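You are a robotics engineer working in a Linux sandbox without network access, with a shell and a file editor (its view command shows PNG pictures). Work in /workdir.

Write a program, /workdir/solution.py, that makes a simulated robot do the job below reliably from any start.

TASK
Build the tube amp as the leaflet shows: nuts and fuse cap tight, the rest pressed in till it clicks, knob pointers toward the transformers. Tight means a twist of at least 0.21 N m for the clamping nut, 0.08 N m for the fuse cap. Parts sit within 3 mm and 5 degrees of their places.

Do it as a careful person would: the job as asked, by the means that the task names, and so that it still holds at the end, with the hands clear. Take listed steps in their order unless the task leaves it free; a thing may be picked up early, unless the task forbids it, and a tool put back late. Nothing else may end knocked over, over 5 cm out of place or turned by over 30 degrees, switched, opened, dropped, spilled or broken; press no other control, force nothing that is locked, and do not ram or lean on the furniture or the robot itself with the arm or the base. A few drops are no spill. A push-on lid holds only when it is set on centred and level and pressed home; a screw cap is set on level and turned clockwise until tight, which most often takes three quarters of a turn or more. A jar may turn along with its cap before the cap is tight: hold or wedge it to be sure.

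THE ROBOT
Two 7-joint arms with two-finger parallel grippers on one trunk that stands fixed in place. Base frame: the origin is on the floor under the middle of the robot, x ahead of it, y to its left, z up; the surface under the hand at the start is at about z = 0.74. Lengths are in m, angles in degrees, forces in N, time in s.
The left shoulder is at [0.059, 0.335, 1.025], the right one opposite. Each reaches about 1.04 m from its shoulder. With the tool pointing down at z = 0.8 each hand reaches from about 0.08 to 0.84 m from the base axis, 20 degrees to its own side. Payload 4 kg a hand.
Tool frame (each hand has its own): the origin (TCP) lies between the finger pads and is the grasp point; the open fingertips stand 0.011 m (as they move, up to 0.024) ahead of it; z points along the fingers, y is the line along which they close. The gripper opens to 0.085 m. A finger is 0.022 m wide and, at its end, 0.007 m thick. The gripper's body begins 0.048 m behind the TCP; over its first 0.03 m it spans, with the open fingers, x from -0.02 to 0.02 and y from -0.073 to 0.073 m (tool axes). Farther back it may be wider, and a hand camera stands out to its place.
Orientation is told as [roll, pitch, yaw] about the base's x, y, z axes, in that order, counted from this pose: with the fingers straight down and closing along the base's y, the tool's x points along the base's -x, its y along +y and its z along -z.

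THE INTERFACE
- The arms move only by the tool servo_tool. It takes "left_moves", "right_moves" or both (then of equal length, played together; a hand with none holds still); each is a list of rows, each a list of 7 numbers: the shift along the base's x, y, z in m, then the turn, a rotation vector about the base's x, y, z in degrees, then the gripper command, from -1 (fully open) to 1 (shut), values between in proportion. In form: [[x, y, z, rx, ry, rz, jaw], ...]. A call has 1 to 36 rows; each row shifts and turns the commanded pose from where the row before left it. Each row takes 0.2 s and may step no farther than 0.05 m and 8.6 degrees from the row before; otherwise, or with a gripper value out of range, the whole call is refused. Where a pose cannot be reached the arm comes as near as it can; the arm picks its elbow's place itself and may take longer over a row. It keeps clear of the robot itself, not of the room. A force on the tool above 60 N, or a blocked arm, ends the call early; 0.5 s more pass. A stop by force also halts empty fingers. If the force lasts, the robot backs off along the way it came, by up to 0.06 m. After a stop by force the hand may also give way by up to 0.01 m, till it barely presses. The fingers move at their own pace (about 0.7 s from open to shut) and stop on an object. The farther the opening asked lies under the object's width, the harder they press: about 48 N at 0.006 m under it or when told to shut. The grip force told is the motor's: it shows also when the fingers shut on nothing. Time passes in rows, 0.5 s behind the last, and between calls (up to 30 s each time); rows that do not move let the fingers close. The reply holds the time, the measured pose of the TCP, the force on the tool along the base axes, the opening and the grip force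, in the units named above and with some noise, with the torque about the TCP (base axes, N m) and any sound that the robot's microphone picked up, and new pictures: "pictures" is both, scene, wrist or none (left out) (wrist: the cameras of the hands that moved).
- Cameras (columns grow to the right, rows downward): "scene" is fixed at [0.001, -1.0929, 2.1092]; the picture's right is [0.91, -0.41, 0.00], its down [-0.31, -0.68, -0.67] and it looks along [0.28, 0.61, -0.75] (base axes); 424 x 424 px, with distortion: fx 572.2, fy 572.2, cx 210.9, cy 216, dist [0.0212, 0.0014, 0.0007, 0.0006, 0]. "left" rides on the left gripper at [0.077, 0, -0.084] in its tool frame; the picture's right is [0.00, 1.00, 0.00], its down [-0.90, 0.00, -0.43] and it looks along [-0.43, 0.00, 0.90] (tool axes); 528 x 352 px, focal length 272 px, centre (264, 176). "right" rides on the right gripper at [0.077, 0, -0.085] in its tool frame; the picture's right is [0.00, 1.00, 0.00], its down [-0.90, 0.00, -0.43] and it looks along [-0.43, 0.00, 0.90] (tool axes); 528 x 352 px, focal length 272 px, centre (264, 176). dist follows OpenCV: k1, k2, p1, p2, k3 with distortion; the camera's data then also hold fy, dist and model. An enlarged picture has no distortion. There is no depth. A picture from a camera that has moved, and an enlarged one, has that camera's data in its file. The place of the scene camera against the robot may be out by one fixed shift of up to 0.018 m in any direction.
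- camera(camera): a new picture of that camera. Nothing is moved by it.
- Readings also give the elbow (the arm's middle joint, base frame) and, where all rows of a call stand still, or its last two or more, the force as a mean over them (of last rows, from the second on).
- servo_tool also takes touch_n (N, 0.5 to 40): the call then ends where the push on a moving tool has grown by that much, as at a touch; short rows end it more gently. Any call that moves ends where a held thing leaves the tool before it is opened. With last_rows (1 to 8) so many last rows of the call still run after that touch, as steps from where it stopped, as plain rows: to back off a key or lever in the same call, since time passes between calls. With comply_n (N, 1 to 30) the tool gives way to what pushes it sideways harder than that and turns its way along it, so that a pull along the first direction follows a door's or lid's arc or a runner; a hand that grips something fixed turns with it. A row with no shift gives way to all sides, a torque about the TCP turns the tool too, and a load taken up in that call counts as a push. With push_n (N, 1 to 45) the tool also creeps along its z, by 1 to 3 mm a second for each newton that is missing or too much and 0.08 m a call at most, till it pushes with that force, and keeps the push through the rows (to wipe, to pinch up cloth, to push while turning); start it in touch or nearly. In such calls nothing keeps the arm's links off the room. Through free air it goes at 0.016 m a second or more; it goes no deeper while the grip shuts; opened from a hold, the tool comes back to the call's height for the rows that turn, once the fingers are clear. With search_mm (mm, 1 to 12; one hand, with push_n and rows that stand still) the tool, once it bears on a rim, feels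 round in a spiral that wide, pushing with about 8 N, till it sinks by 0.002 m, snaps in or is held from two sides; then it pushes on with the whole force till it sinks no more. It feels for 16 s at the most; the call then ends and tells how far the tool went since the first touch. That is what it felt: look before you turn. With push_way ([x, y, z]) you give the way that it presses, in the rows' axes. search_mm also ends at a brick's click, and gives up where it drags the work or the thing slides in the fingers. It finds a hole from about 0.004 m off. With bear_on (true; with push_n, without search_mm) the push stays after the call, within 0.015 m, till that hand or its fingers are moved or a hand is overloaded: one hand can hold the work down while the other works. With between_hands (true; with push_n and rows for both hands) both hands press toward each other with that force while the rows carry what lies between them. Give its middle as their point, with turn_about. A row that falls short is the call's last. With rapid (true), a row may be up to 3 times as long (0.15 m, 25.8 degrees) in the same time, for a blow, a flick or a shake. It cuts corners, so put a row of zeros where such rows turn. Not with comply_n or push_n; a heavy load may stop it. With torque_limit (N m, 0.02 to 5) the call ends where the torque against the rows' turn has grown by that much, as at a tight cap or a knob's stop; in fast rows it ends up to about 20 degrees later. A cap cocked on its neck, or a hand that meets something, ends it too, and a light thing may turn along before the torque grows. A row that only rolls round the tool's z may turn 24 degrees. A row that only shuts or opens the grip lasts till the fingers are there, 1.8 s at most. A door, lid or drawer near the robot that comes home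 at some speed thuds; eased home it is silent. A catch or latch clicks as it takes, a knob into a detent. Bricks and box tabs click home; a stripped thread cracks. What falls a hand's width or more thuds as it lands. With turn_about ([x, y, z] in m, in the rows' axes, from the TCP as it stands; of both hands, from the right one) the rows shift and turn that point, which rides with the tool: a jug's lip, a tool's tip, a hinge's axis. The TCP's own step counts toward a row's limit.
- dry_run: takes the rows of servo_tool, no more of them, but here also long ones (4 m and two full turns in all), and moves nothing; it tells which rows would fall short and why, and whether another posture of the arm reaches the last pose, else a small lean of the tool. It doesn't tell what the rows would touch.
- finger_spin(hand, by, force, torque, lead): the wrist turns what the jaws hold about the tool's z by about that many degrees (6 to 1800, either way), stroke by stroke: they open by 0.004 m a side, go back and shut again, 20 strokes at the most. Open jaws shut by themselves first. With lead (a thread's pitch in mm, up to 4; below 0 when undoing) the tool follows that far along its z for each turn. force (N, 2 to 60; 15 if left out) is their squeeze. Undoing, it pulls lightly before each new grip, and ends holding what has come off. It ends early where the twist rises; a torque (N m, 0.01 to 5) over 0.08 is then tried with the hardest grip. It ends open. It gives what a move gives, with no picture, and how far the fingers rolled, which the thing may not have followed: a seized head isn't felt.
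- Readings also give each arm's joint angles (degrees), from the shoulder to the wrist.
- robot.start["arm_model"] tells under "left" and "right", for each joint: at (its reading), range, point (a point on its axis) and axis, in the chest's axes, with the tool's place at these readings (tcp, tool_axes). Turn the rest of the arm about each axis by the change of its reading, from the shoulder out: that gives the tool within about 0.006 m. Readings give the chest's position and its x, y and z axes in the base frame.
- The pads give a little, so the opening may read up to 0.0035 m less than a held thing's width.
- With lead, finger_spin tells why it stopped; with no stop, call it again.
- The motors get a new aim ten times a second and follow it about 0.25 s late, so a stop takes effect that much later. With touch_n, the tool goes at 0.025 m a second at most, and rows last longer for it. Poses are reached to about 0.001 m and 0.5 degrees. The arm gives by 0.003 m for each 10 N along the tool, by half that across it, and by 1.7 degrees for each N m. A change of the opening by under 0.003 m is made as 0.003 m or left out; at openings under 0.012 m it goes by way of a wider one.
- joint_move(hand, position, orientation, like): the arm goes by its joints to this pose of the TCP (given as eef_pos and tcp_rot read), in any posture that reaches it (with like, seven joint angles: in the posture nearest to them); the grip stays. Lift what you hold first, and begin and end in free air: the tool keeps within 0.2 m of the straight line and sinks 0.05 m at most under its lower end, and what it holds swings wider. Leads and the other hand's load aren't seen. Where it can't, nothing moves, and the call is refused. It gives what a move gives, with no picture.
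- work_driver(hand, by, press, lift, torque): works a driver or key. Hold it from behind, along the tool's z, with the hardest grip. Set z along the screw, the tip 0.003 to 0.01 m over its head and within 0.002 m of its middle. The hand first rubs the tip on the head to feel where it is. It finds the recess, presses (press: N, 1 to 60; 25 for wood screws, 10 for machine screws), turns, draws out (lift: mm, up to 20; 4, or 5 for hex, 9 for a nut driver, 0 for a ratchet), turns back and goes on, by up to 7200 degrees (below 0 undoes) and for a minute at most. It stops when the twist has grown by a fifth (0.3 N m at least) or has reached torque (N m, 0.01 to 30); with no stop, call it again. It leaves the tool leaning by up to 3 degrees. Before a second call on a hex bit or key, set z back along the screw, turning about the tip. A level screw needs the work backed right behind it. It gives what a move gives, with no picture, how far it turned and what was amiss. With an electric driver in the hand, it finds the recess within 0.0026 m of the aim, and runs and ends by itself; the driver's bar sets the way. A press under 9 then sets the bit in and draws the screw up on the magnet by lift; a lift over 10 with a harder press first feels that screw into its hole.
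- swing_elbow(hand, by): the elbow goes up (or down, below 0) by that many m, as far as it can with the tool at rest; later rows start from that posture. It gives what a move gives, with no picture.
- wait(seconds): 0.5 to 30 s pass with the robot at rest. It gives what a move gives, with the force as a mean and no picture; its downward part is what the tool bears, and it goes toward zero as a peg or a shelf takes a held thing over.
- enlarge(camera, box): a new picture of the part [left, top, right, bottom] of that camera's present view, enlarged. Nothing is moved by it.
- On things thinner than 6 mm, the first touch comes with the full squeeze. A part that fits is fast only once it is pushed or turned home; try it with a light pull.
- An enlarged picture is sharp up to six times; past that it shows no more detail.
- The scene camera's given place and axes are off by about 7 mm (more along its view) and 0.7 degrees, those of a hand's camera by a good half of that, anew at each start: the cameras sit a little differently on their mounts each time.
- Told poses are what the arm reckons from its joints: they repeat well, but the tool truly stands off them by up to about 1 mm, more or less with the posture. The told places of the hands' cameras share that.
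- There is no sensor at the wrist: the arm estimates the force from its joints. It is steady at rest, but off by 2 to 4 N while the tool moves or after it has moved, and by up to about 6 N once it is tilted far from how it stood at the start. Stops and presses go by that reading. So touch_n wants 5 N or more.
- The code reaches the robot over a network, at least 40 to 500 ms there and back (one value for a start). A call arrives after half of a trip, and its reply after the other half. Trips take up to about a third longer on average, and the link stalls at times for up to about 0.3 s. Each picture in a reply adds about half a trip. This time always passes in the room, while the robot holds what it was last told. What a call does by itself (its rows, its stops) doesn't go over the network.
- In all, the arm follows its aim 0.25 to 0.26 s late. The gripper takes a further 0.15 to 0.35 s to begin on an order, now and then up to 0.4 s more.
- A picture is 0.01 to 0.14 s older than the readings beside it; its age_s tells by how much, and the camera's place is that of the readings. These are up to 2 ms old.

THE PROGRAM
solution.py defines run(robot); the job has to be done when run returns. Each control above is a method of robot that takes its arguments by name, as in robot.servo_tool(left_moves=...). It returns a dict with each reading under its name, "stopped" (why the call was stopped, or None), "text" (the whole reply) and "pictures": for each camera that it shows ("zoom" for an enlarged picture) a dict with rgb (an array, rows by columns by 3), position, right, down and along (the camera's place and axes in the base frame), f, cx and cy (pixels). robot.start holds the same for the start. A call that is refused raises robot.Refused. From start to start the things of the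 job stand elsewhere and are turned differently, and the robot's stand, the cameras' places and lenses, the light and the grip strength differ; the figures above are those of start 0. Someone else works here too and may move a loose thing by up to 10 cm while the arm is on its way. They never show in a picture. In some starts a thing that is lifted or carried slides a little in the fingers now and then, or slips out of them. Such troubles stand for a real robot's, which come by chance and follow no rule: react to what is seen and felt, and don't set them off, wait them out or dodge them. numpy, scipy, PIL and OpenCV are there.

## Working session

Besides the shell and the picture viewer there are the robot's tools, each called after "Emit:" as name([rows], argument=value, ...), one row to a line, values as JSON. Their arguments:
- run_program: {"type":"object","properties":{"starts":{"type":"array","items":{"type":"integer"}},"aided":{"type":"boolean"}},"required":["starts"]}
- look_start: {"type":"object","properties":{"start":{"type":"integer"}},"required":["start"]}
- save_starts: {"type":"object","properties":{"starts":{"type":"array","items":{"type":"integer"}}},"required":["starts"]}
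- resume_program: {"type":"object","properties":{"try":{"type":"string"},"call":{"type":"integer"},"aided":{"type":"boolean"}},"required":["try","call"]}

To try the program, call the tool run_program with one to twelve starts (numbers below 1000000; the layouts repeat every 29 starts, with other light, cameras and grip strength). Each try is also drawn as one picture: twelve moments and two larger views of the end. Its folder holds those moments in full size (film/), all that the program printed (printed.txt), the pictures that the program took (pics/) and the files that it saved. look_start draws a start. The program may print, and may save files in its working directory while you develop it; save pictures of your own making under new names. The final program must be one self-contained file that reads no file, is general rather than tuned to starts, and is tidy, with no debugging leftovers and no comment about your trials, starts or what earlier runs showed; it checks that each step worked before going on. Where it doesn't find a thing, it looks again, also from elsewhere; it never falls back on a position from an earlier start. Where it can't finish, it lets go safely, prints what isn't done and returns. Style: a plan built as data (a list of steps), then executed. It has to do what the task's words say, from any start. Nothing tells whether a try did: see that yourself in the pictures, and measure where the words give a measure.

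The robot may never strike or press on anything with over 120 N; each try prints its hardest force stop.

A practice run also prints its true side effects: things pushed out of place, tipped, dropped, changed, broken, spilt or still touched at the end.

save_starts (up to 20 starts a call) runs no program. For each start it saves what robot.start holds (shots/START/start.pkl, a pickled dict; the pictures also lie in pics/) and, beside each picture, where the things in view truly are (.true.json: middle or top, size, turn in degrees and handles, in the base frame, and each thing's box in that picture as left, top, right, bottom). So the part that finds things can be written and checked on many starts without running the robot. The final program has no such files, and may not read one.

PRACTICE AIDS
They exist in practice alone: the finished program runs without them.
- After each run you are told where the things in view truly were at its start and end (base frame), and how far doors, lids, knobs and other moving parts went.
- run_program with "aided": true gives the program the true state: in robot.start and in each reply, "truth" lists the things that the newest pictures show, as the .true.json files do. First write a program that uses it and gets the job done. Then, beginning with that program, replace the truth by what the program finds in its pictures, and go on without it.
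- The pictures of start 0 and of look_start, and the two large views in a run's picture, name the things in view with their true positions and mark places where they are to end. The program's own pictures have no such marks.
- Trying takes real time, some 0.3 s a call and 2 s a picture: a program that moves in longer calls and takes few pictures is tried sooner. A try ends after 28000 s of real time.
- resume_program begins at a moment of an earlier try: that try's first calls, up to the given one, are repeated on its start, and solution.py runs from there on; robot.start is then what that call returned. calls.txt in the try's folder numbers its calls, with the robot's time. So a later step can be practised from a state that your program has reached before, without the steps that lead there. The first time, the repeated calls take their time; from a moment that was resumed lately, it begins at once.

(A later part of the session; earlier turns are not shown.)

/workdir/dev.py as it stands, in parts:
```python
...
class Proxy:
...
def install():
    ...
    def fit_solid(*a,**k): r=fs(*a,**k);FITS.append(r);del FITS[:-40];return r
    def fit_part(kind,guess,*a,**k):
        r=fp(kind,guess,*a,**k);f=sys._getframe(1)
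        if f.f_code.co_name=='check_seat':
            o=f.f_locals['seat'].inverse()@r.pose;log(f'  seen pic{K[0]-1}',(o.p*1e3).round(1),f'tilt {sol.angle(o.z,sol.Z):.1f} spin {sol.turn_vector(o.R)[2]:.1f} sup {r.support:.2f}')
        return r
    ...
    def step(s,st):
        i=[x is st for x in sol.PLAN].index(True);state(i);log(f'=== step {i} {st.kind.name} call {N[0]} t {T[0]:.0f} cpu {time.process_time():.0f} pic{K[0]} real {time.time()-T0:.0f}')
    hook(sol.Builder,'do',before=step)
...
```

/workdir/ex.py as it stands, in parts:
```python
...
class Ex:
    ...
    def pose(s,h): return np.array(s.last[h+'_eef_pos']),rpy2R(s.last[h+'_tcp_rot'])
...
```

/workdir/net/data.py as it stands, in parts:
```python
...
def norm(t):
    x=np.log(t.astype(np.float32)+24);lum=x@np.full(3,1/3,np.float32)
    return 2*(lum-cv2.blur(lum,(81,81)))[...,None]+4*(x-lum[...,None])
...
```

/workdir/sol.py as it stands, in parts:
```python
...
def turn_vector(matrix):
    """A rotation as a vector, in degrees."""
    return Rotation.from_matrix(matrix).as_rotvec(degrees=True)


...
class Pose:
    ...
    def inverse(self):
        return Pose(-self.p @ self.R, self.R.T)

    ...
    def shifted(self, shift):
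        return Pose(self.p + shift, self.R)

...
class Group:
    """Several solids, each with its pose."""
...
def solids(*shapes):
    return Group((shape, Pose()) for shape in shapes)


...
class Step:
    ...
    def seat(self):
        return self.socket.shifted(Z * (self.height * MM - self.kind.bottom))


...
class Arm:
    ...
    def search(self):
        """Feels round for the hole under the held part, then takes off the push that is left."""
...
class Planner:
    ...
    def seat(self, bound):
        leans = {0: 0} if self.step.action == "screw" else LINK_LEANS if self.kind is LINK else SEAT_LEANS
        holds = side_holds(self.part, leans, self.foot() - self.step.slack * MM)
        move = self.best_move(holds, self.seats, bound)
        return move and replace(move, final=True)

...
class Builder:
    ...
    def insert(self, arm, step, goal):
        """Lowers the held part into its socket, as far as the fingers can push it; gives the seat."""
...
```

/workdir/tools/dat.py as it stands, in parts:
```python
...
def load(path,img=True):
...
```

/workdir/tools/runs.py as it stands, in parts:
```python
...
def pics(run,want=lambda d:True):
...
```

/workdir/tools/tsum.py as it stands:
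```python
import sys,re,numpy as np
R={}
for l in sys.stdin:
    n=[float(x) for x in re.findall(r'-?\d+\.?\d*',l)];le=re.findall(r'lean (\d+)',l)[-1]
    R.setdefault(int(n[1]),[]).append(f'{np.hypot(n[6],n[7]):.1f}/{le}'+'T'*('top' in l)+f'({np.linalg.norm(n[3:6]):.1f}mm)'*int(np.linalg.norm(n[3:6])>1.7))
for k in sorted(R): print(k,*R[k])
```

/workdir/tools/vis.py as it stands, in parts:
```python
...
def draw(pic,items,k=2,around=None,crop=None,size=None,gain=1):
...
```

```bash
cd /workdir && cat > tools/stats.py <<'E'
"""stats.py batches: margins of the checks, snap forces, lift forces"""
import sys,glob,re,numpy as np,collections
nums=lambda s:[float(x) for x in re.findall(r'-?\d+\.?\d*',s)]
S=collections.defaultdict(list);SN=collections.defaultdict(list);LF=collections.defaultdict(list);CH=collections.defaultdict(list)
for b in sys.argv[1].split(','):
  for f in sorted(glob.glob(f'/workdir/runs/{b}_*/log.txt')):
    kind=None;clicked=False;prevF=None
    for l in open(f):
        if l.startswith('=== step'): kind=re.match(r'=== step \d+ (.*) call',l)[1];clicked=False
        F=nums(re.search(r' F \[(.*?)\]',l)[1]) if ' F [' in l else None
        if 'snap' in l and F: clicked=True;SN[kind].append(int(max(F[2],prevF[2])))
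        if F and '[ 0.  0. 20.] j1.00' in l: LF[kind].append(np.linalg.norm(np.subtract(F,prevF)))
        if F: prevF=F
        if l.startswith('  seen'): n=nums(l);S[kind,clicked].append([np.hypot(n[1],n[2]),n[3],n[4],abs(n[5]),n[6]])
        if l.startswith('  chassis'): CH[kind].append(nums(l)[0])
for k,v in S.items():
    v=np.array(v);print(k,len(v),'xy %.1f z %.1f..%.1f tilt %.1f spin %.1f sup %.2f'%(v[:,0].max(),v[:,1].min(),v[:,1].max(),v[:,2].max(),v[:,3].max(),v[:,4].min()))
for k,v in SN.items(): print('snap',k,sorted(v)[:6],sorted(v)[-3:])
print('lift',{k:round(max(v)) for k,v in LF.items()});print('chassis',{k:min(v) for k,v in CH.items()})
E
python3 tools/stats.py 020,021; for x in "38 transformer" "52 transformer" "31 nut" "46 shield" "97 knob"; do set -- $x; echo "--- $1"; grep -B9 -A14 "^The .*$2" runs/021_start$1/log.txt | grep -v "joint\| wait " | cut -c1-170| head -14; done
```

```text
('fuse', False) 21 xy 1.9 z -1.5..0.4 tilt 6.3 spin 0.0 sup 0.57
('ring transformer', False) 38 xy 1.0 z -1.0..-0.2 tilt 0.0 spin 0.0 sup 0.57
('fuse cap', False) 19 xy 0.6 z -0.3..0.8 tilt 0.0 spin 0.0 sup 0.48
('clamping nut', False) 38 xy 0.8 z -0.7..0.7 tilt 0.0 spin 0.1 sup 0.53
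('lamp jewel', False) 19 xy 0.5 z 0.4..1.9 tilt 0.0 spin 0.0 sup 0.72
('pointer knob', False) 40 xy 0.8 z 0.8..1.9 tilt 0.0 spin 13.7 sup 0.61
('pointer knob', True) 34 xy 0.8 z -0.4..0.7 tilt 0.0 spin 3.8 sup 0.60
('can capacitor', False) 5 xy 0.7 z 1.7..4.8 tilt 1.5 spin 0.0 sup 0.68
('bridging link', False) 11 xy 2.4 z 1.1..3.1 tilt 5.3 spin 179.8 sup 0.51
('tube shield', False) 6 xy 1.0 z 0.5..1.2 tilt 0.0 spin 0.0 sup 0.42
('can capacitor', True) 20 xy 1.1 z -0.8..1.0 tilt 0.0 spin 0.0 sup 0.63
('lamp jewel', True) 10 xy 0.4 z -0.8..0.4 tilt 0.0 spin 0.0 sup 0.73
('bridging link', True) 25 xy 1.5 z -0.4..2.5 tilt 7.9 spin 0.9 sup 0.48
('small tube', True) 19 xy 2.4 z -0.4..1.1 tilt 5.2 spin 0.0 sup 0.38
('tube shield', True) 18 xy 1.0 z -0.8..0.4 tilt 0.0 spin 0.0 sup 0.43
('power tube', True) 18 xy 1.0 z -0.7..0.7 tilt 0.0 spin 0.0 sup 0.47
('rectifier tube', True) 9 xy 0.7 z 0.1..1.5 tilt 0.0 spin 0.0 sup 0.37
('power tube', False) 2 xy 1.0 z 1.2..1.4 tilt 0.0 spin 0.0 sup 0.57
snap can capacitor [12, 13, 13, 13, 13, 15] [33, 33, 38]
snap lamp jewel [11, 20, 20, 20, 20, 21] [34, 35, 36]
snap bridging link [21, 21, 22, 22, 22, 22] [35, 36, 36]
snap pointer knob [19, 20, 21, 21, 21, 22] [35, 35, 36]
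snap small tube [-1, -1, 0, 20, 20, 21] [25, 27, 27]
snap tube shield [19, 20, 21, 22, 22, 22] [36, 37, 38]
snap power tube [10, 11, 11, 13, 14, 20] [32, 32, 34]
snap rectifier tube [-2, 2, 8, 10, 11, 21] [25, 25, 27]
lift {'fuse': 5, 'ring transformer': 7, 'fuse cap': 5, 'clamping nut': 5, 'can capacitor': 5, 'lamp jewel': 4, 'bridging link': 23, 'pointer knob': 5, 'small tube': 4, 'tube shield': 4, 'power tube': 6, 'rectifier tube': 5}
chassis {'fuse': 0.54, 'ring transformer': 0.54, 'fuse cap': 0.54, 'clamping nut': 0.54, 'can capacitor': 0.53, 'lamp jewel': 0.51, 'bridging link': 0.58, 'pointer knob': 0.46, 'small tube': 0.5, 'tube shield': 0.0, 'power tube': 0.55, 'rectifier tube': 0.56}
--- 38
  inspect pic96 ring transformer [-147.5  155.8  -34.9] tilt 0 az 46 sup 0.71 sure -0.0 n2
  move ring transformer left lean 0 cost 2.5 seat open 66 goal [  50. -105.   13.] up 1 cpu 21
#252 t399 servo l n1 [0. 0. 0.] j-0.54  -> [313.6 151.4 855. ] w65.7 F [ 0. -1. -0.]  
#254 t401 servo l n4 [  0.1  -0.1 -39.9] j-0.54  -> [313.4 151.6 814.4] w65.7 F [ 1. -2.  1.]  
#255 t403 servo l n5 [ -0.  -0. -40.] j-0.54 {'touch_n': 10} -> [313.2 152.2 795.1] w65.7 F [-1. -2.  2.]  ['stopped in row 2 (left hand): the force on the tool changed b
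#256 t405 servo l n6 [ 0.4 -0.5 59.6] j-0.54  -> [313.5 150.8 853.7] w65.7 F [ 1. -4. -0.]  
The ring transformer: the fingers met something on their way.
  inspect pic99 ring transformer [-100.9  190.9  -34.8] tilt 0 az 65 sup 0.66 sure -0.3 n2
  move ring transformer left lean 0 cost 2.1 seat open 66 goal [  50. -105.   13.] up 1 cpu 24
#264 t418 servo l n1 [0. 0. 0.] j-0.54  -> [358.9 189.2 855. ] w65.7 F [ 0. -1.  1.]  
#266 t420 servo l n5 [  0.    0.2 -40.1] j-0.54  -> [358.1 189.  814.5] w65.7 F [ 1. -2.  0.]  
#267 t423 servo l n5 [  0.  -0. -40.] j-0.54 {'touch_n': 10} -> [358.  189.  774.9] w65.7 F [ 0. -2.  2.]  
#268 t425 servo l n1 [0. 0. 0.] j1.00  -> [358.4 189.2 775.1] w53.6 F [ 1. -3.  1.]  
#270 t428 servo l n3 [ 0.  0. 20.] j1.00  -> [358.4 188.8 795.1] w53.6 F [-1. -2. -3.]  
--- 52
  inspect pic96 ring transformer [-161.1   39.2  -35.3] tilt 0 az -1 sup 0.61 sure -0.0 n2
  move ring transformer left lean 0 cost 1.5 seat open 66 goal [  50. -105.   13.] up 1 cpu 20
#259 t388 servo l n1 [0. 0. 0.] j-0.54  -> [340.1  17.2 854.4] w65.9 F [2. 2. 0.]  
#261 t390 servo l n4 [ -0.1  -0.  -39.9] j-0.54  -> [339.7  17.  814.5] w65.9 F [3. 2. 0.]  
#262 t392 servo l n6 [ -0.   0. -40.] j-0.54 {'touch_n': 10} -> [340.1  16.1 794.1] w66.2 F [3. 1. 2.]  ['stopped in row 3 (left hand): the force on the tool changed by a
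#263 t394 servo l n7 [-0.3  1.  60.6] j-0.54  -> [339.7  18.3 854.8] w65.9 F [ 3. -1.  1.]  
The ring transformer: the fingers met something on their way.
  inspect pic99 ring transformer [-130.9  -12.8  -35.1] tilt 0 az -23 sup 0.61 sure 0.1 n2
  move ring transformer left lean 0 cost 2.2 seat open 66 goal [  50. -105.   13.] up 1 cpu 23
#271 t409 servo l n1 [0. 0. 0.] j-0.54  -> [364.3 -37.6 857.8] w65.9 F [ 4. -0.  0.]  
#273 t411 servo l n4 [  0.   -0.1 -39.9] j-0.54  -> [364.3 -37.4 817.8] w65.9 F [2. 1. 1.]  
#274 t414 servo l n5 [ -0.   0. -40.] j-0.54 {'touch_n': 10} -> [364.4 -38.1 777.9] w65.9 F [ 2. -2.  2.]  
#275 t416 servo l n1 [0. 0. 0.] j1.00  -> [364.5 -38.3 778. ] w52.9 F [ 3. -2.  2.]  
#277 t418 servo l n3 [ 0.  0. 20.] j1.00  -> [364.6 -38.  797.8] w52.9 F [ 3.  2. -4.]  
--- 31
#380 t827 servo r n1 [0. 0. 0.] j0.03  -> [314.  213.5 858.1] w41.3 F [ 1. -1. -0.]  
#382 t829 servo r n4 [  0.1  -0.1 -39.9] j0.03  -> [313.9 213.3 818. ] w41.3 F [-0.  1.  1.]  
#383 t832 servo r n6 [  0.  -0. -40.] j0.03 {'touch_n': 10} -> [314.2 214.  778.2] w41.3 F [ 1. -1.  1.]  
#384 t833 servo r n1 [0. 0. 0.] j1.00  -> [314.2 214.  778.3] w0.0 F [ 1. -1.  1.]  
#386 t835 servo r n1 [0. 0. 0.] j0.03  -> [314.2 214.  778.3] w41.6 F [ 1. -1.  1.]  
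#387 t838 servo r n8 [-0.  0. 80.] j0.03  -> [314.  214.  858.3] w41.6 F [0. 0. 1.]  
The clamping nut: the fingers did not close on it.
  inspect pic120 clamping nut [-143.4  328.7  -39.7] tilt 0 az 98 sup 0.55 sure 7.4 n2
  move clamping nut right lean 0 cost 3.7 seat open 41 goal [  50. -105.   34.] up 1 cpu 33
#401 t867 servo r n1 [0. 0. 0.] j0.03  -> [353.6 264.4 858.7] w41.6 F [1. 2. 1.]  
--- 46
  move tube shield right lean 45 cost 6.7 seat open 40 goal [-56.  47.  29.] up 1 cpu 106
#817 t2114 servo r n1 [0. 0. 0.] j0.07  -> [386.  -93.  836.6] w40.0 F [ 1. -2. -1.]  
#819 t2117 servo r n4 [ 14.  -24.5 -28.3] j0.07  -> [ 399.6 -117.4  808. ] w40.0 F [ 1.  2. -0.]  
#820 t2120 servo r n6 [ 14.1 -24.4 -28.3] j0.07 {'touch_n': 10} -> [ 414.  -141.6  780.2] w40.0 F [0. 0. 1.]  
#821 t2122 servo r n1 [0. 0. 0.] j1.00  -> [ 414.  -141.5  780.3] w0.0 F [0. 0. 1.]  
#823 t2125 servo r n1 [0. 0. 0.] j0.07  -> [ 414.  -141.5  780.3] w40.0 F [0. 0. 1.]  
#824 t2128 servo r n8 [-28.2  48.9  56.7] j0.07  -> [385.7 -92.6 837.1] w40.0 F [ 1.  0. -2.]  
The tube shield: the fingers did not close on it.
  inspect pic213 tube shield [-126.9 -174.3  -35. ] tilt 90 az 134 sup 0.38 sure 6.7 n3
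  move tube shield right lean 45 cost 7.0 seat open 40 goal [-56.  47.  29.] up 1 cpu 109
#835 t2158 servo r n1 [0. 0. 0.] j0.07  -> [325.9 -55.4 835.6] w40.0 F [ 0. -1. -1.]  
#837 t2160 servo r n4 [ 20.6 -19.4 -28.2] j0.07  -> [346.2 -74.8 807.3] w40.0 F [ 1.  1. -0.]  
#838 t2164 servo r n5 [ 20.6 -19.3 -28.3] j0.07 {'touch_n': 10} -> [367.1 -94.1 778.8] w40.0 F [-0.  1. -2.]  
#839 t2165 servo r n1 [0. 0. 0.] j1.00  -> [367.1 -94.1 778.9] w27.6 F [-0.  1. -2.]  
--- 97
#685 t1630 servo r n1 [0. 0. 0.] j0.08  -> [ 379.3 -221.   858. ] w38.8 F [-1.  0. -1.]  
#687 t1632 servo r n4 [ -0.1  -0.1 -40. ] j0.08  -> [ 379.5 -221.2  818.6] w38.8 F [-0. -1.  1.]  
#688 t1635 servo r n5 [ -0.  -0. -40.] j0.08 {'touch_n': 10} -> [ 379.4 -221.3  778.4] w38.8 F [0. 0. 1.]  
#689 t1636 servo r n1 [0. 0. 0.] j1.00  -> [ 379.5 -221.3  778.4] w28.0 F [0. 0. 1.]  
#691 t1639 servo r n3 [ 0.  0. 20.] j1.00  -> [ 378.7 -221.4  798.3] w28.0 F [-1.  1. -2.]  
#692 t1640 servo r n3 [ 0.  0. 50.] j1.00  -> [ 378.8 -220.9  848.6] w28.0 F [ 0.  0. -2.]  
The pointer knob: it slipped out of the fingers.
  inspect pic182 pointer knob [-144.3 -164.   -37.1] tilt 0 az 59 sup 0.71 sure 9.2 n2
  move pointer knob right lean 0 cost 2.0 seat open 39 goal [ -54. -112.   12.] up 1 cpu 78
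#701 t1655 servo r n1 [0. 0. 0.] j0.08  -> [ 395.  -214.3  858.2] w38.8 F [-1. -0. -1.]  
#703 t1658 servo r n5 [ -0.  -0. -40.] j0.08  -> [ 395.4 -213.8  818.1] w38.8 F [-1. -0.  1.]  
#704 t1660 servo r n6 [ -0.  -0. -40.] j0.08 {'touch_n': 10} -> [ 395.2 -213.9  777.9] w38.8 F [-1. -1. -0.]  
#705 t1662 servo r n1 [0. 0. 0.] j1.00  -> [ 395.4 -213.9  778.1] w28.0 F [-1. -1.  0.]  
#707 t1664 servo r n3 [ 0.  0. 20.] j1.00  -> [ 394.9 -213.9  799. ] w28.0 F [-0. -1. -2.]  
```

```bash
cd /workdir && for r in runs/021_start{97,38,40,42,44,46,48,50,52}; do echo -n "${r: -2}: "; awk '/=== step 10/{f=1} /=== step 12/{f=0} f' $r/log.txt | grep -E "seen|  move|snap|  load" | sed -E 's/.*spin (-?[0-9.]+).*/\1/; s/.*snap.*/S/; s/.*lean ([0-9a-z]+).*/| L\1/; s/.*load.*\[(.*)\]$/(\1)/' | tr -s ' ' | tr '\n' ' '; grep "audit pointer" $r/log.txt | sed -E 's/.*tilt (.*) spin (-?[0-9.]+).*/A\1,\2/' | tr '\n' ' '; echo; done; export OMP_NUM_THREADS=1 OPENBLAS_NUM_THREADS=1; cd tools; python3 tilt.py 021 3,4,5,6,7,8,10,11,14,15,16,17,18 | python3 tsum.py
```

```text
97: | L90 (-57.3 -0. -0. ) | L0 (-0. -0. -0.3) -0.8 S -0.2 | L0 | L0 (0. 0. 0.) -0.5 S -0.6 A0.0,0.2 A0.0,-0.3 
38: | L0 (0. 0. 0.2) 0.8 S 0.2 | L0 (-0. 0. -0.) 0.1 S -0.2 A0.0,0.2 A0.0,-1.1 
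40: | L0 (-0. 0. -0.1) -0.4 S 0.3 | L0 (0. 0. 0.9) -0.7 S 1.5 A0.0,0.7 A0.0,1.0 
42: | L0 ( 0. 0. -0.2) 1.0 S 1.3 | L90 (166.2 0. 0. ) (-1.7 -0. 0. ) | L60 ( 0. -0. 0.) 3.9 4.6 5.6 | L0 (-0. 0. -0.1) 1.9 S 0.7 A0.0,1.6 A0.0,-0.0 
44: | L0 (0. 0. 0.6) -0.1 S -0.5 | L45 (-0.2 0. -0.2) -0.6 S -2.8 A0.0,-0.9 A0.0,-3.7 
46: | L0 (-0. 0. -0.6) -0.9 S -0.6 | L0 (-0. 0. 2.5) 0.0 S -0.2 A0.0,0.6 A0.0,-0.8 
48: | L0 (-0. 0. 1.) 1.1 S 0.8 | L0 ( 0. 0. -0.) 0.5 S 0.9 A0.0,0.9 A0.0,-0.5 
50: | L0 ( 0. 0. -0.9) -0.3 S 0.5 | L0 (-0. 0. 0.3) -0.7 S -0.7 A0.0,0.7 A0.0,-1.2 
52: | L0 (0. 0. 0.1) -0.4 S -0.7 | L0 ( 0. 0. -10.) 3.2 S 3.8 A0.0,0.0 A0.0,3.4 
4 0.6/0 0.4/0 0.7/0 0.5/0 0.5/0 0.5/0 0.5/0 0.5/0 0.5/0 0.3/0
5 0.6/0 0.4/0 0.2/0 0.3/0 0.1/0 0.1/0 0.1/0 0.7/0 0.3/0 0.6/0
6 2.9/45 0.2/45 0.2/45(2.0mm) 0.1/60 0.4/45 0.2/45 0.4/45 0.2/30 0.2/60 0.2/45
7 1.0/60 0.2/0 0.1/30 0.4/60 3.8/60 0.3/60T 1.1/45 0.1/45 0.7/60 0.3/0
8 2.8/0T 0.3/0T 0.5/0T 0.4/0T 0.3/0T 0.6/0T 0.9/0T 0.4/0T 0.6/0T 0.2/0T
10 0.2/0T 0.1/0T 0.4/0T 0.1/0T 0.4/0T 0.3/0T 0.1/0T 0.2/0T 0.3/0T
11 0.2/0T 0.3/0T 0.1/0T 0.2/45T 0.1/0T 0.1/0T 0.4/0T 0.1/0T 0.3/0T
14 0.4/60 0.2/45 0.1/60 0.1/60T 0.1/45 0.2/60T 0.2/45 0.4/60 0.1/60
15 0.0/60 0.5/60T 0.0/60T 0.6/45 0.2/60 0.3/60T 0.1/45 0.2/45 0.2/45(1.8mm)
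16 0.2/0 0.4/60 0.1/0 0.1/60 0.2/0 0.1/45 0.2/0 0.1/60 0.1/60
17 0.2/60 0.3/45 0.1/60T 0.2/60T 0.1/45 0.2/60 0.2/60 0.1/45 0.1/45
18 0.1/60 0.4/45 0.1/0 0.1/45 0.1/45 0.1/0 0.0/0 0.1/0 0.1/0
```

```bash
cd /workdir && awk '/=== step 7/{f=1} /=== step 8/{f=0} f' runs/021_start44/log.txt | grep -v "joint\| wait " | tail -18 | cut -c1-150; echo; awk '/=== step 6/{f=1} /=== step 7/{f=0} f' runs/021_start31/log.txt | grep -v "joint\| wait " | tail -12 | cut -c1-150; echo; awk '/=== step 11/{f=1} /=== step 12/{f=0} f' runs/021_start44/log.txt | grep -v " wait " | tail -28 | cut -c1-150
```

```text
#482 t1218 servo r n3 [ 0.  0. 50.] j1.00  -> [ 474.5 -272.1  850.3] w27.7 F [0. 1. 1.]  
#485 t1228 servo r n8 [  0.    0.  -43.2] j1.00  -> [580.6 -79.1 862.2] w27.7 F [-1.  1. -0.]  
  load pic141 True [0.44, 0.36, 0.46, 0.46] 40 [-0. -0.  0.] [ 0. -0. -0.]
  chassis 0.70 [-0.36  0.07  0.03]
#488 t1231 servo r n7 [ -0.4   0.4 -12. ] j1.00  -> [580.7 -79.2 850.4] w27.7 F [-1.  3.  1.]  
  home [579.9 -79.1 837.2]
#489 t1232 servo r n6 [ -0.8   0.1 -15.8] j1.00 {'touch_n': 7} -> [579.6 -78.8 845.6] w27.7 F [-0.  1.  1.]  ['stopped in row 4 (right hand): the forc
#490 t1234 servo r n4 [-1.3 -1.6 -7.7] j1.00  -> [579.7 -79.5 843.9] w27.7 F [ 0.  2. 10.]  
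#491 t1235 servo r n3 [ 0.   0.  -1.7] j1.00  -> [579.7 -79.4 843.7] w27.7 F [-1.  0. 12.]  
#492 t1236 servo r n3 [1.3 1.6 7.5] j1.00  -> [579.7 -79.4 843.8] w27.7 F [-0.  2.  2.]  
#493 t1238 servo r n5 [-1.5 -1.7 -8.3] j1.00  -> [579.6 -79.5 843.6] w27.7 F [-0.  2. 13.]  
#494 t1240 servo r n5 [-1.4 -1.7 -8.4] j1.00  -> [579.6 -79.7 839.5] w27.7 F [ 1.  2. 20.]  
#495 t1241 servo r n5 [-0.7 -0.9 -8.4] j1.00  -> [579.5 -79.5 839.2] w27.7 F [-1.  3. 34.]  
#496 t1243 servo r n4 [-0.6 -0.7 -3.9] j1.00  -> [579.8 -79.2 838.6] w27.7 F [ 2.  4. 38.]  ['heard: snap']
#497 t1245 servo r n8 [ 4.2  5.  23.8] j1.00  -> [579.6 -78.9 838.6] w27.7 F [-2.  3.  2.]  
#498 t1246 servo r n1 [0. 0. 0.] j0.15  -> [580.1 -79.6 838.5] w35.9 F [-2.  2.  0.]  
#500 t1250 servo r n7 [ -3.3 -51.9  30. ] j0.15  -> [ 577.2 -131.5  869.1] w35.9 F [-1.  2. -2.]  
  seen pic144 [-0.1  1.1  1. ] tilt 0.0 spin 0.0 sup 0.75

#449 t1121 servo r n7 [  0.    0.1 -11.9] j1.00  -> [577.3 -19.7 851.4] w27.5 F [ 3. -1.  1.]  
  home [577.3 -19.7 838.6]
#450 t1123 servo r n6 [  0.   -0.  -15.8] j1.00 {'touch_n': 7} -> [577.3 -19.7 847.1] w27.5 F [ 2. -1.  4.]  ['stopped in row 3 (right hand): the forc
#451 t1124 servo r n5 [-1.7 -1.7 -8.1] j1.00  -> [577.3 -20.8 844.6] w27.5 F [ 4.  0. 10.]  
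#452 t1126 servo r n3 [ 0.   0.  -2.5] j1.00  -> [577.4 -20.7 843.4] w27.5 F [ 3. -1. 13.]  
#453 t1127 servo r n3 [1.7 1.7 6.9] j1.00  -> [577.5 -20.5 843.5] w27.5 F [ 1. -2.  3.]  
#454 t1128 servo r n5 [-1.9 -1.9 -8.7] j1.00  -> [577.2 -20.7 843.3] w27.5 F [ 3. -2. 16.]  
#455 t1130 servo r n5 [-1.9 -1.9 -8.8] j1.00  -> [577.4 -20.8 838.4] w27.5 F [ 6.  3. 19.]  ['heard: snap']
#456 t1132 servo r n5 [ 3.8  3.8 12.5] j1.00  -> [577.6 -20.5 838.5] w27.5 F [ 2. -1.  2.]  
#457 t1133 servo r n1 [0. 0. 0.] j0.15  -> [577.6 -19.7 838.1] w36.5 F [3. 0. 2.]  
#459 t1136 servo r n6 [  3.3 -42.2  42.5] j0.15  -> [580.3 -62.  880.8] w36.5 F [ 4. -0.  2.]  
  seen pic132 [-0.2 -0.2 -0.4] tilt 0.0 spin 0.0 sup 0.78

#688 t1589 joint r   -> [ 465.7 -133.7  893.8] w27.7 F [-1. -0. -1.] q [-15  32 -16 119 -61  42 -45]  
#689 t1592 servo r n8 [  0.    0.  -41.5] j1.00  -> [ 465.9 -133.4  851.9] w27.7 F [0. 1. 1.]  
  load pic180 True [0.5, 0.7, 0.53, 0.09] 40 [0. 0. 0.] [-0.2  0.  -0.2]
  chassis 0.58 [-0.58  0.8   0.19]
#692 t1595 servo r n7 [ -0.6   1.1 -11.8] j1.00  -> [ 465.4 -132.   840.7] w27.7 F [1. 0. 1.]  
  home [ 465.5 -132.5  828.2]
#693 t1596 servo r n6 [  0.1  -0.5 -15.5] j1.00 {'touch_n': 7} -> [ 465.5 -131.9  838.5] w27.7 F [-0.  1. -0.]  ['stopped in row 3 (right hand): the f
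#694 t1598 servo r n4 [-1.1 -1.2 -5.6] j1.00  -> [ 465.1 -133.7  832.8] w27.7 F [1. 2. 1.]  
#695 t1599 servo r n2 [ 1.1  1.2 -0.1] j1.00  -> [ 465.4 -133.2  832.6] w27.7 F [-1. -2.  0.]  
#696 t1600 servo r n4 [-1.2 -1.3 -6.4] j1.00  -> [ 465.3 -133.3  829.3] w27.7 F [1. 1. 8.]  
#697 t1601 servo r n3 [ 0.   0.  -3.3] j1.00  -> [ 465.3 -133.3  829.2] w27.7 F [ 1. -1. 14.]  
#698 t1602 servo r n3 [1.2 1.3 6.1] j1.00  -> [ 465.4 -133.2  829.3] w27.7 F [-1. -3.  2.]  
#699 t1604 servo r n1 [0. 0. 0.] j0.15  -> [ 465.8 -131.7  829.5] w35.9 F [-0.  0. -1.]  
#701 t1607 servo r n6 [ -6.5 -41.9  42.5] j0.15  -> [ 458.3 -174.9  871.9] w35.9 F [-0.  2. -1.]  
#704 t1612 joint r   -> [ 483.1 -153.6  943.8] w35.9 F [ 0.  2. -1.] q [ -1  31 -18  90  -9  66 -72]  
  seen pic183 [ 0.1 -0.8  1.9] tilt 0.0 spin -0.6 sup 0.73
  top pointer knob [ 466.7 -124.5  847.1]
#707 t1615 joint r   -> [ 466.3 -124.6  876.8] w35.9 F [-0.  1.  2.] q [ 15  32 -17  99  11  51 -67]  
#708 t1616 servo r n1 [0. 0. 0.] j1.00  -> [ 466.7 -124.7  876.5] w0.0 F [0. 0. 1.]  
#709 t1618 servo r n4 [  0.   0. -18.] j1.00  -> [ 466.7 -124.7  859.2] w0.0 F [-0.  0.  2.]  
#710 t1620 servo r n6 [  0.    0.2 -15. ] j1.00 {'touch_n': 7} -> [ 467.  -124.3  847. ] w0.0 F [ 0. -1.  3.]  ['stopped in row 5 (right hand): the fo
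#711 t1621 servo r n4 [-2.2 -1.2 -6.8] j1.00  -> [ 467.  -124.3  846.9] w0.0 F [-0. -1. 14.]  
#712 t1623 servo r n4 [-2.2 -1.1 -6.8] j1.00  -> [ 466.8 -124.2  846.7] w0.0 F [ 1. -1. 25.]  
#713 t1624 servo r n4 [-2.1 -1.1 -6.8] j1.00  -> [ 466.9 -124.7  845.8] w0.0 F [-0. -1. 36.]  ['heard: snap']
#714 t1626 servo r n7 [ 6.5  3.4 19.1] j1.00  -> [ 466.8 -124.5  845.9] w0.0 F [1. 2. 3.]  
#715 t1627 servo r n2 [-0.3 -0.2 31.3] j1.00  -> [ 466.4 -124.8  877.7] w0.0 F [ 2.  1. -1.]  
#718 t1632 joint r   -> [409.8 -91.7 931.5] w0.0 F [2. 0. 0.] q [  35   23  -23  110   42   56 -112]  
  seen pic185 [ 0.4 -0.7  0.3] tilt 0.0 spin -2.8 sup 0.73
```

```bash
cd /workdir/tools && export OMP_NUM_THREADS=1 OPENBLAS_NUM_THREADS=1 && cat > /tmp/s3.py <<'E'
import sys;sys.path.insert(0,'/workdir/tools')
from runs import *
ims=[]
for st in (97,38,40,42,44,46,48,50,52):
    run=f'021_start{st}'
    P=pics(run,lambda d:d['by']=='check_seat' and len(d['mounted']) in(10,11))
    for i in (10,11):
        V=[p for p in P if len(p.mounted)==i];seat=V[0].frame@PLAN[i].seat;s=f'{st} {i}'
        for W in (V[-4:-2],V[-2:]):
            f=fit_part(KNOB,seat.shifted(.001*Z),W,Group([(CHASSIS,V[0].frame)]));s+=' | %.1f'%turn_vector((seat.inverse()@f.pose).R)[2]
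            for U in (W,W[:1],W[1:]):
                g=fit_solid(solids(POINTER),f.pose,U,[1,1,.3,.1,.1,5],1.2*MM,Group([(KNOB.body,f.pose.shifted(-.5*MM*Z))]),wobble=.5*MM)
                s+=' %.1f(%.2f)'%(turn_vector((seat.inverse()@g.pose).R)[2],g.support)
        print(s)
        if (st,i) in((44,11),(52,11)): ims.append(np.hstack([draw(p,[],crop=(seat.p,.022),size=300) for p in V[-4:]]))
P=pics('021_start52',lambda d:d['by']=='check_load' and len(d['mounted']) in(10,11))+pics('021_start42',lambda d:d['i']==177)+pics('021_start44',lambda d:d['i']==180)
ims.append(np.hstack([draw(p,[(solids(POINTER),p.tool@p.load.pose)],crop=(p.target,.022),size=300) for p in P]))
cv2.imwrite('/tmp/a.png',np.vstack(ims))
E
python3 /tmp/s3.py
```

```text
97 10 | -0.9 -0.5(0.86) -0.4(0.85) -0.6(0.87) | -0.3 -0.8(0.88) -0.6(0.88) -0.8(0.89)
97 11 | -0.6 -0.0(0.87) -0.2(0.88) 0.0(0.86) | -0.7 0.1(0.85) 0.1(0.85) -0.1(0.85)
38 10 | 0.8 0.5(0.85) 0.5(0.86) 0.5(0.84) | 0.2 0.3(0.86) 0.3(0.87) 0.3(0.86)
38 11 | 0.1 0.1(0.86) 0.2(0.87) 0.0(0.86) | -0.1 0.1(0.86) -0.2(0.85) 0.3(0.86)
40 10 | -0.4 -0.2(0.90) -0.4(0.90) -0.2(0.90) | 0.1 0.1(0.89) 0.1(0.88) -0.0(0.90)
40 11 | -0.9 0.8(0.86) 0.5(0.85) 0.8(0.86) | 1.4 1.6(0.87) 1.5(0.85) 1.5(0.88)
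42 10 | 1.0 1.0(0.84) 1.1(0.83) 0.9(0.84) | 1.2 0.8(0.84) 1.2(0.84) 0.9(0.84)
42 11 | 1.9 1.0(0.84) 1.0(0.85) 1.3(0.83) | 0.7 1.0(0.83) 1.0(0.84) 1.0(0.83)
44 10 | -0.1 -0.5(0.90) -0.4(0.90) -0.4(0.91) | -0.4 -0.7(0.91) -1.4(0.90) -0.4(0.91)
44 11 | -0.8 -2.0(0.81) 0.9(0.74) -2.0(0.86) | -2.7 -2.9(0.91) -3.0(0.90) -2.9(0.92)
46 10 | -0.8 -0.8(0.87) -0.7(0.88) -0.9(0.87) | -0.6 -0.7(0.87) -0.6(0.86) -0.8(0.87)
46 11 | -0.1 -0.5(0.86) -0.5(0.86) -0.3(0.85) | -0.3 -0.3(0.87) -0.3(0.87) -0.3(0.87)
48 10 | 1.3 0.8(0.84) 0.9(0.83) 0.9(0.85) | 0.8 0.4(0.85) 0.7(0.86) 0.4(0.84)
48 11 | 0.5 0.2(0.84) 0.2(0.85) 0.3(0.85) | 1.0 0.4(0.84) 0.7(0.84) 0.5(0.84)
50 10 | -0.3 0.2(0.86) 0.5(0.83) 0.1(0.89) | 0.5 0.5(0.90) 0.2(0.89) 0.5(0.91)
50 11 | -0.8 -0.6(0.90) -0.4(0.88) -0.5(0.91) | -0.7 -0.6(0.89) -0.8(0.87) -0.5(0.90)
52 10 | -0.5 -0.7(0.90) -0.5(0.89) -0.9(0.90) | -0.8 -0.9(0.90) -0.9(0.90) -1.0(0.90)
52 11 | 3.2 3.2(0.89) 3.2(0.88) 3.2(0.90) | 3.7 3.2(0.90) 2.5(0.90) 3.3(0.90)
```

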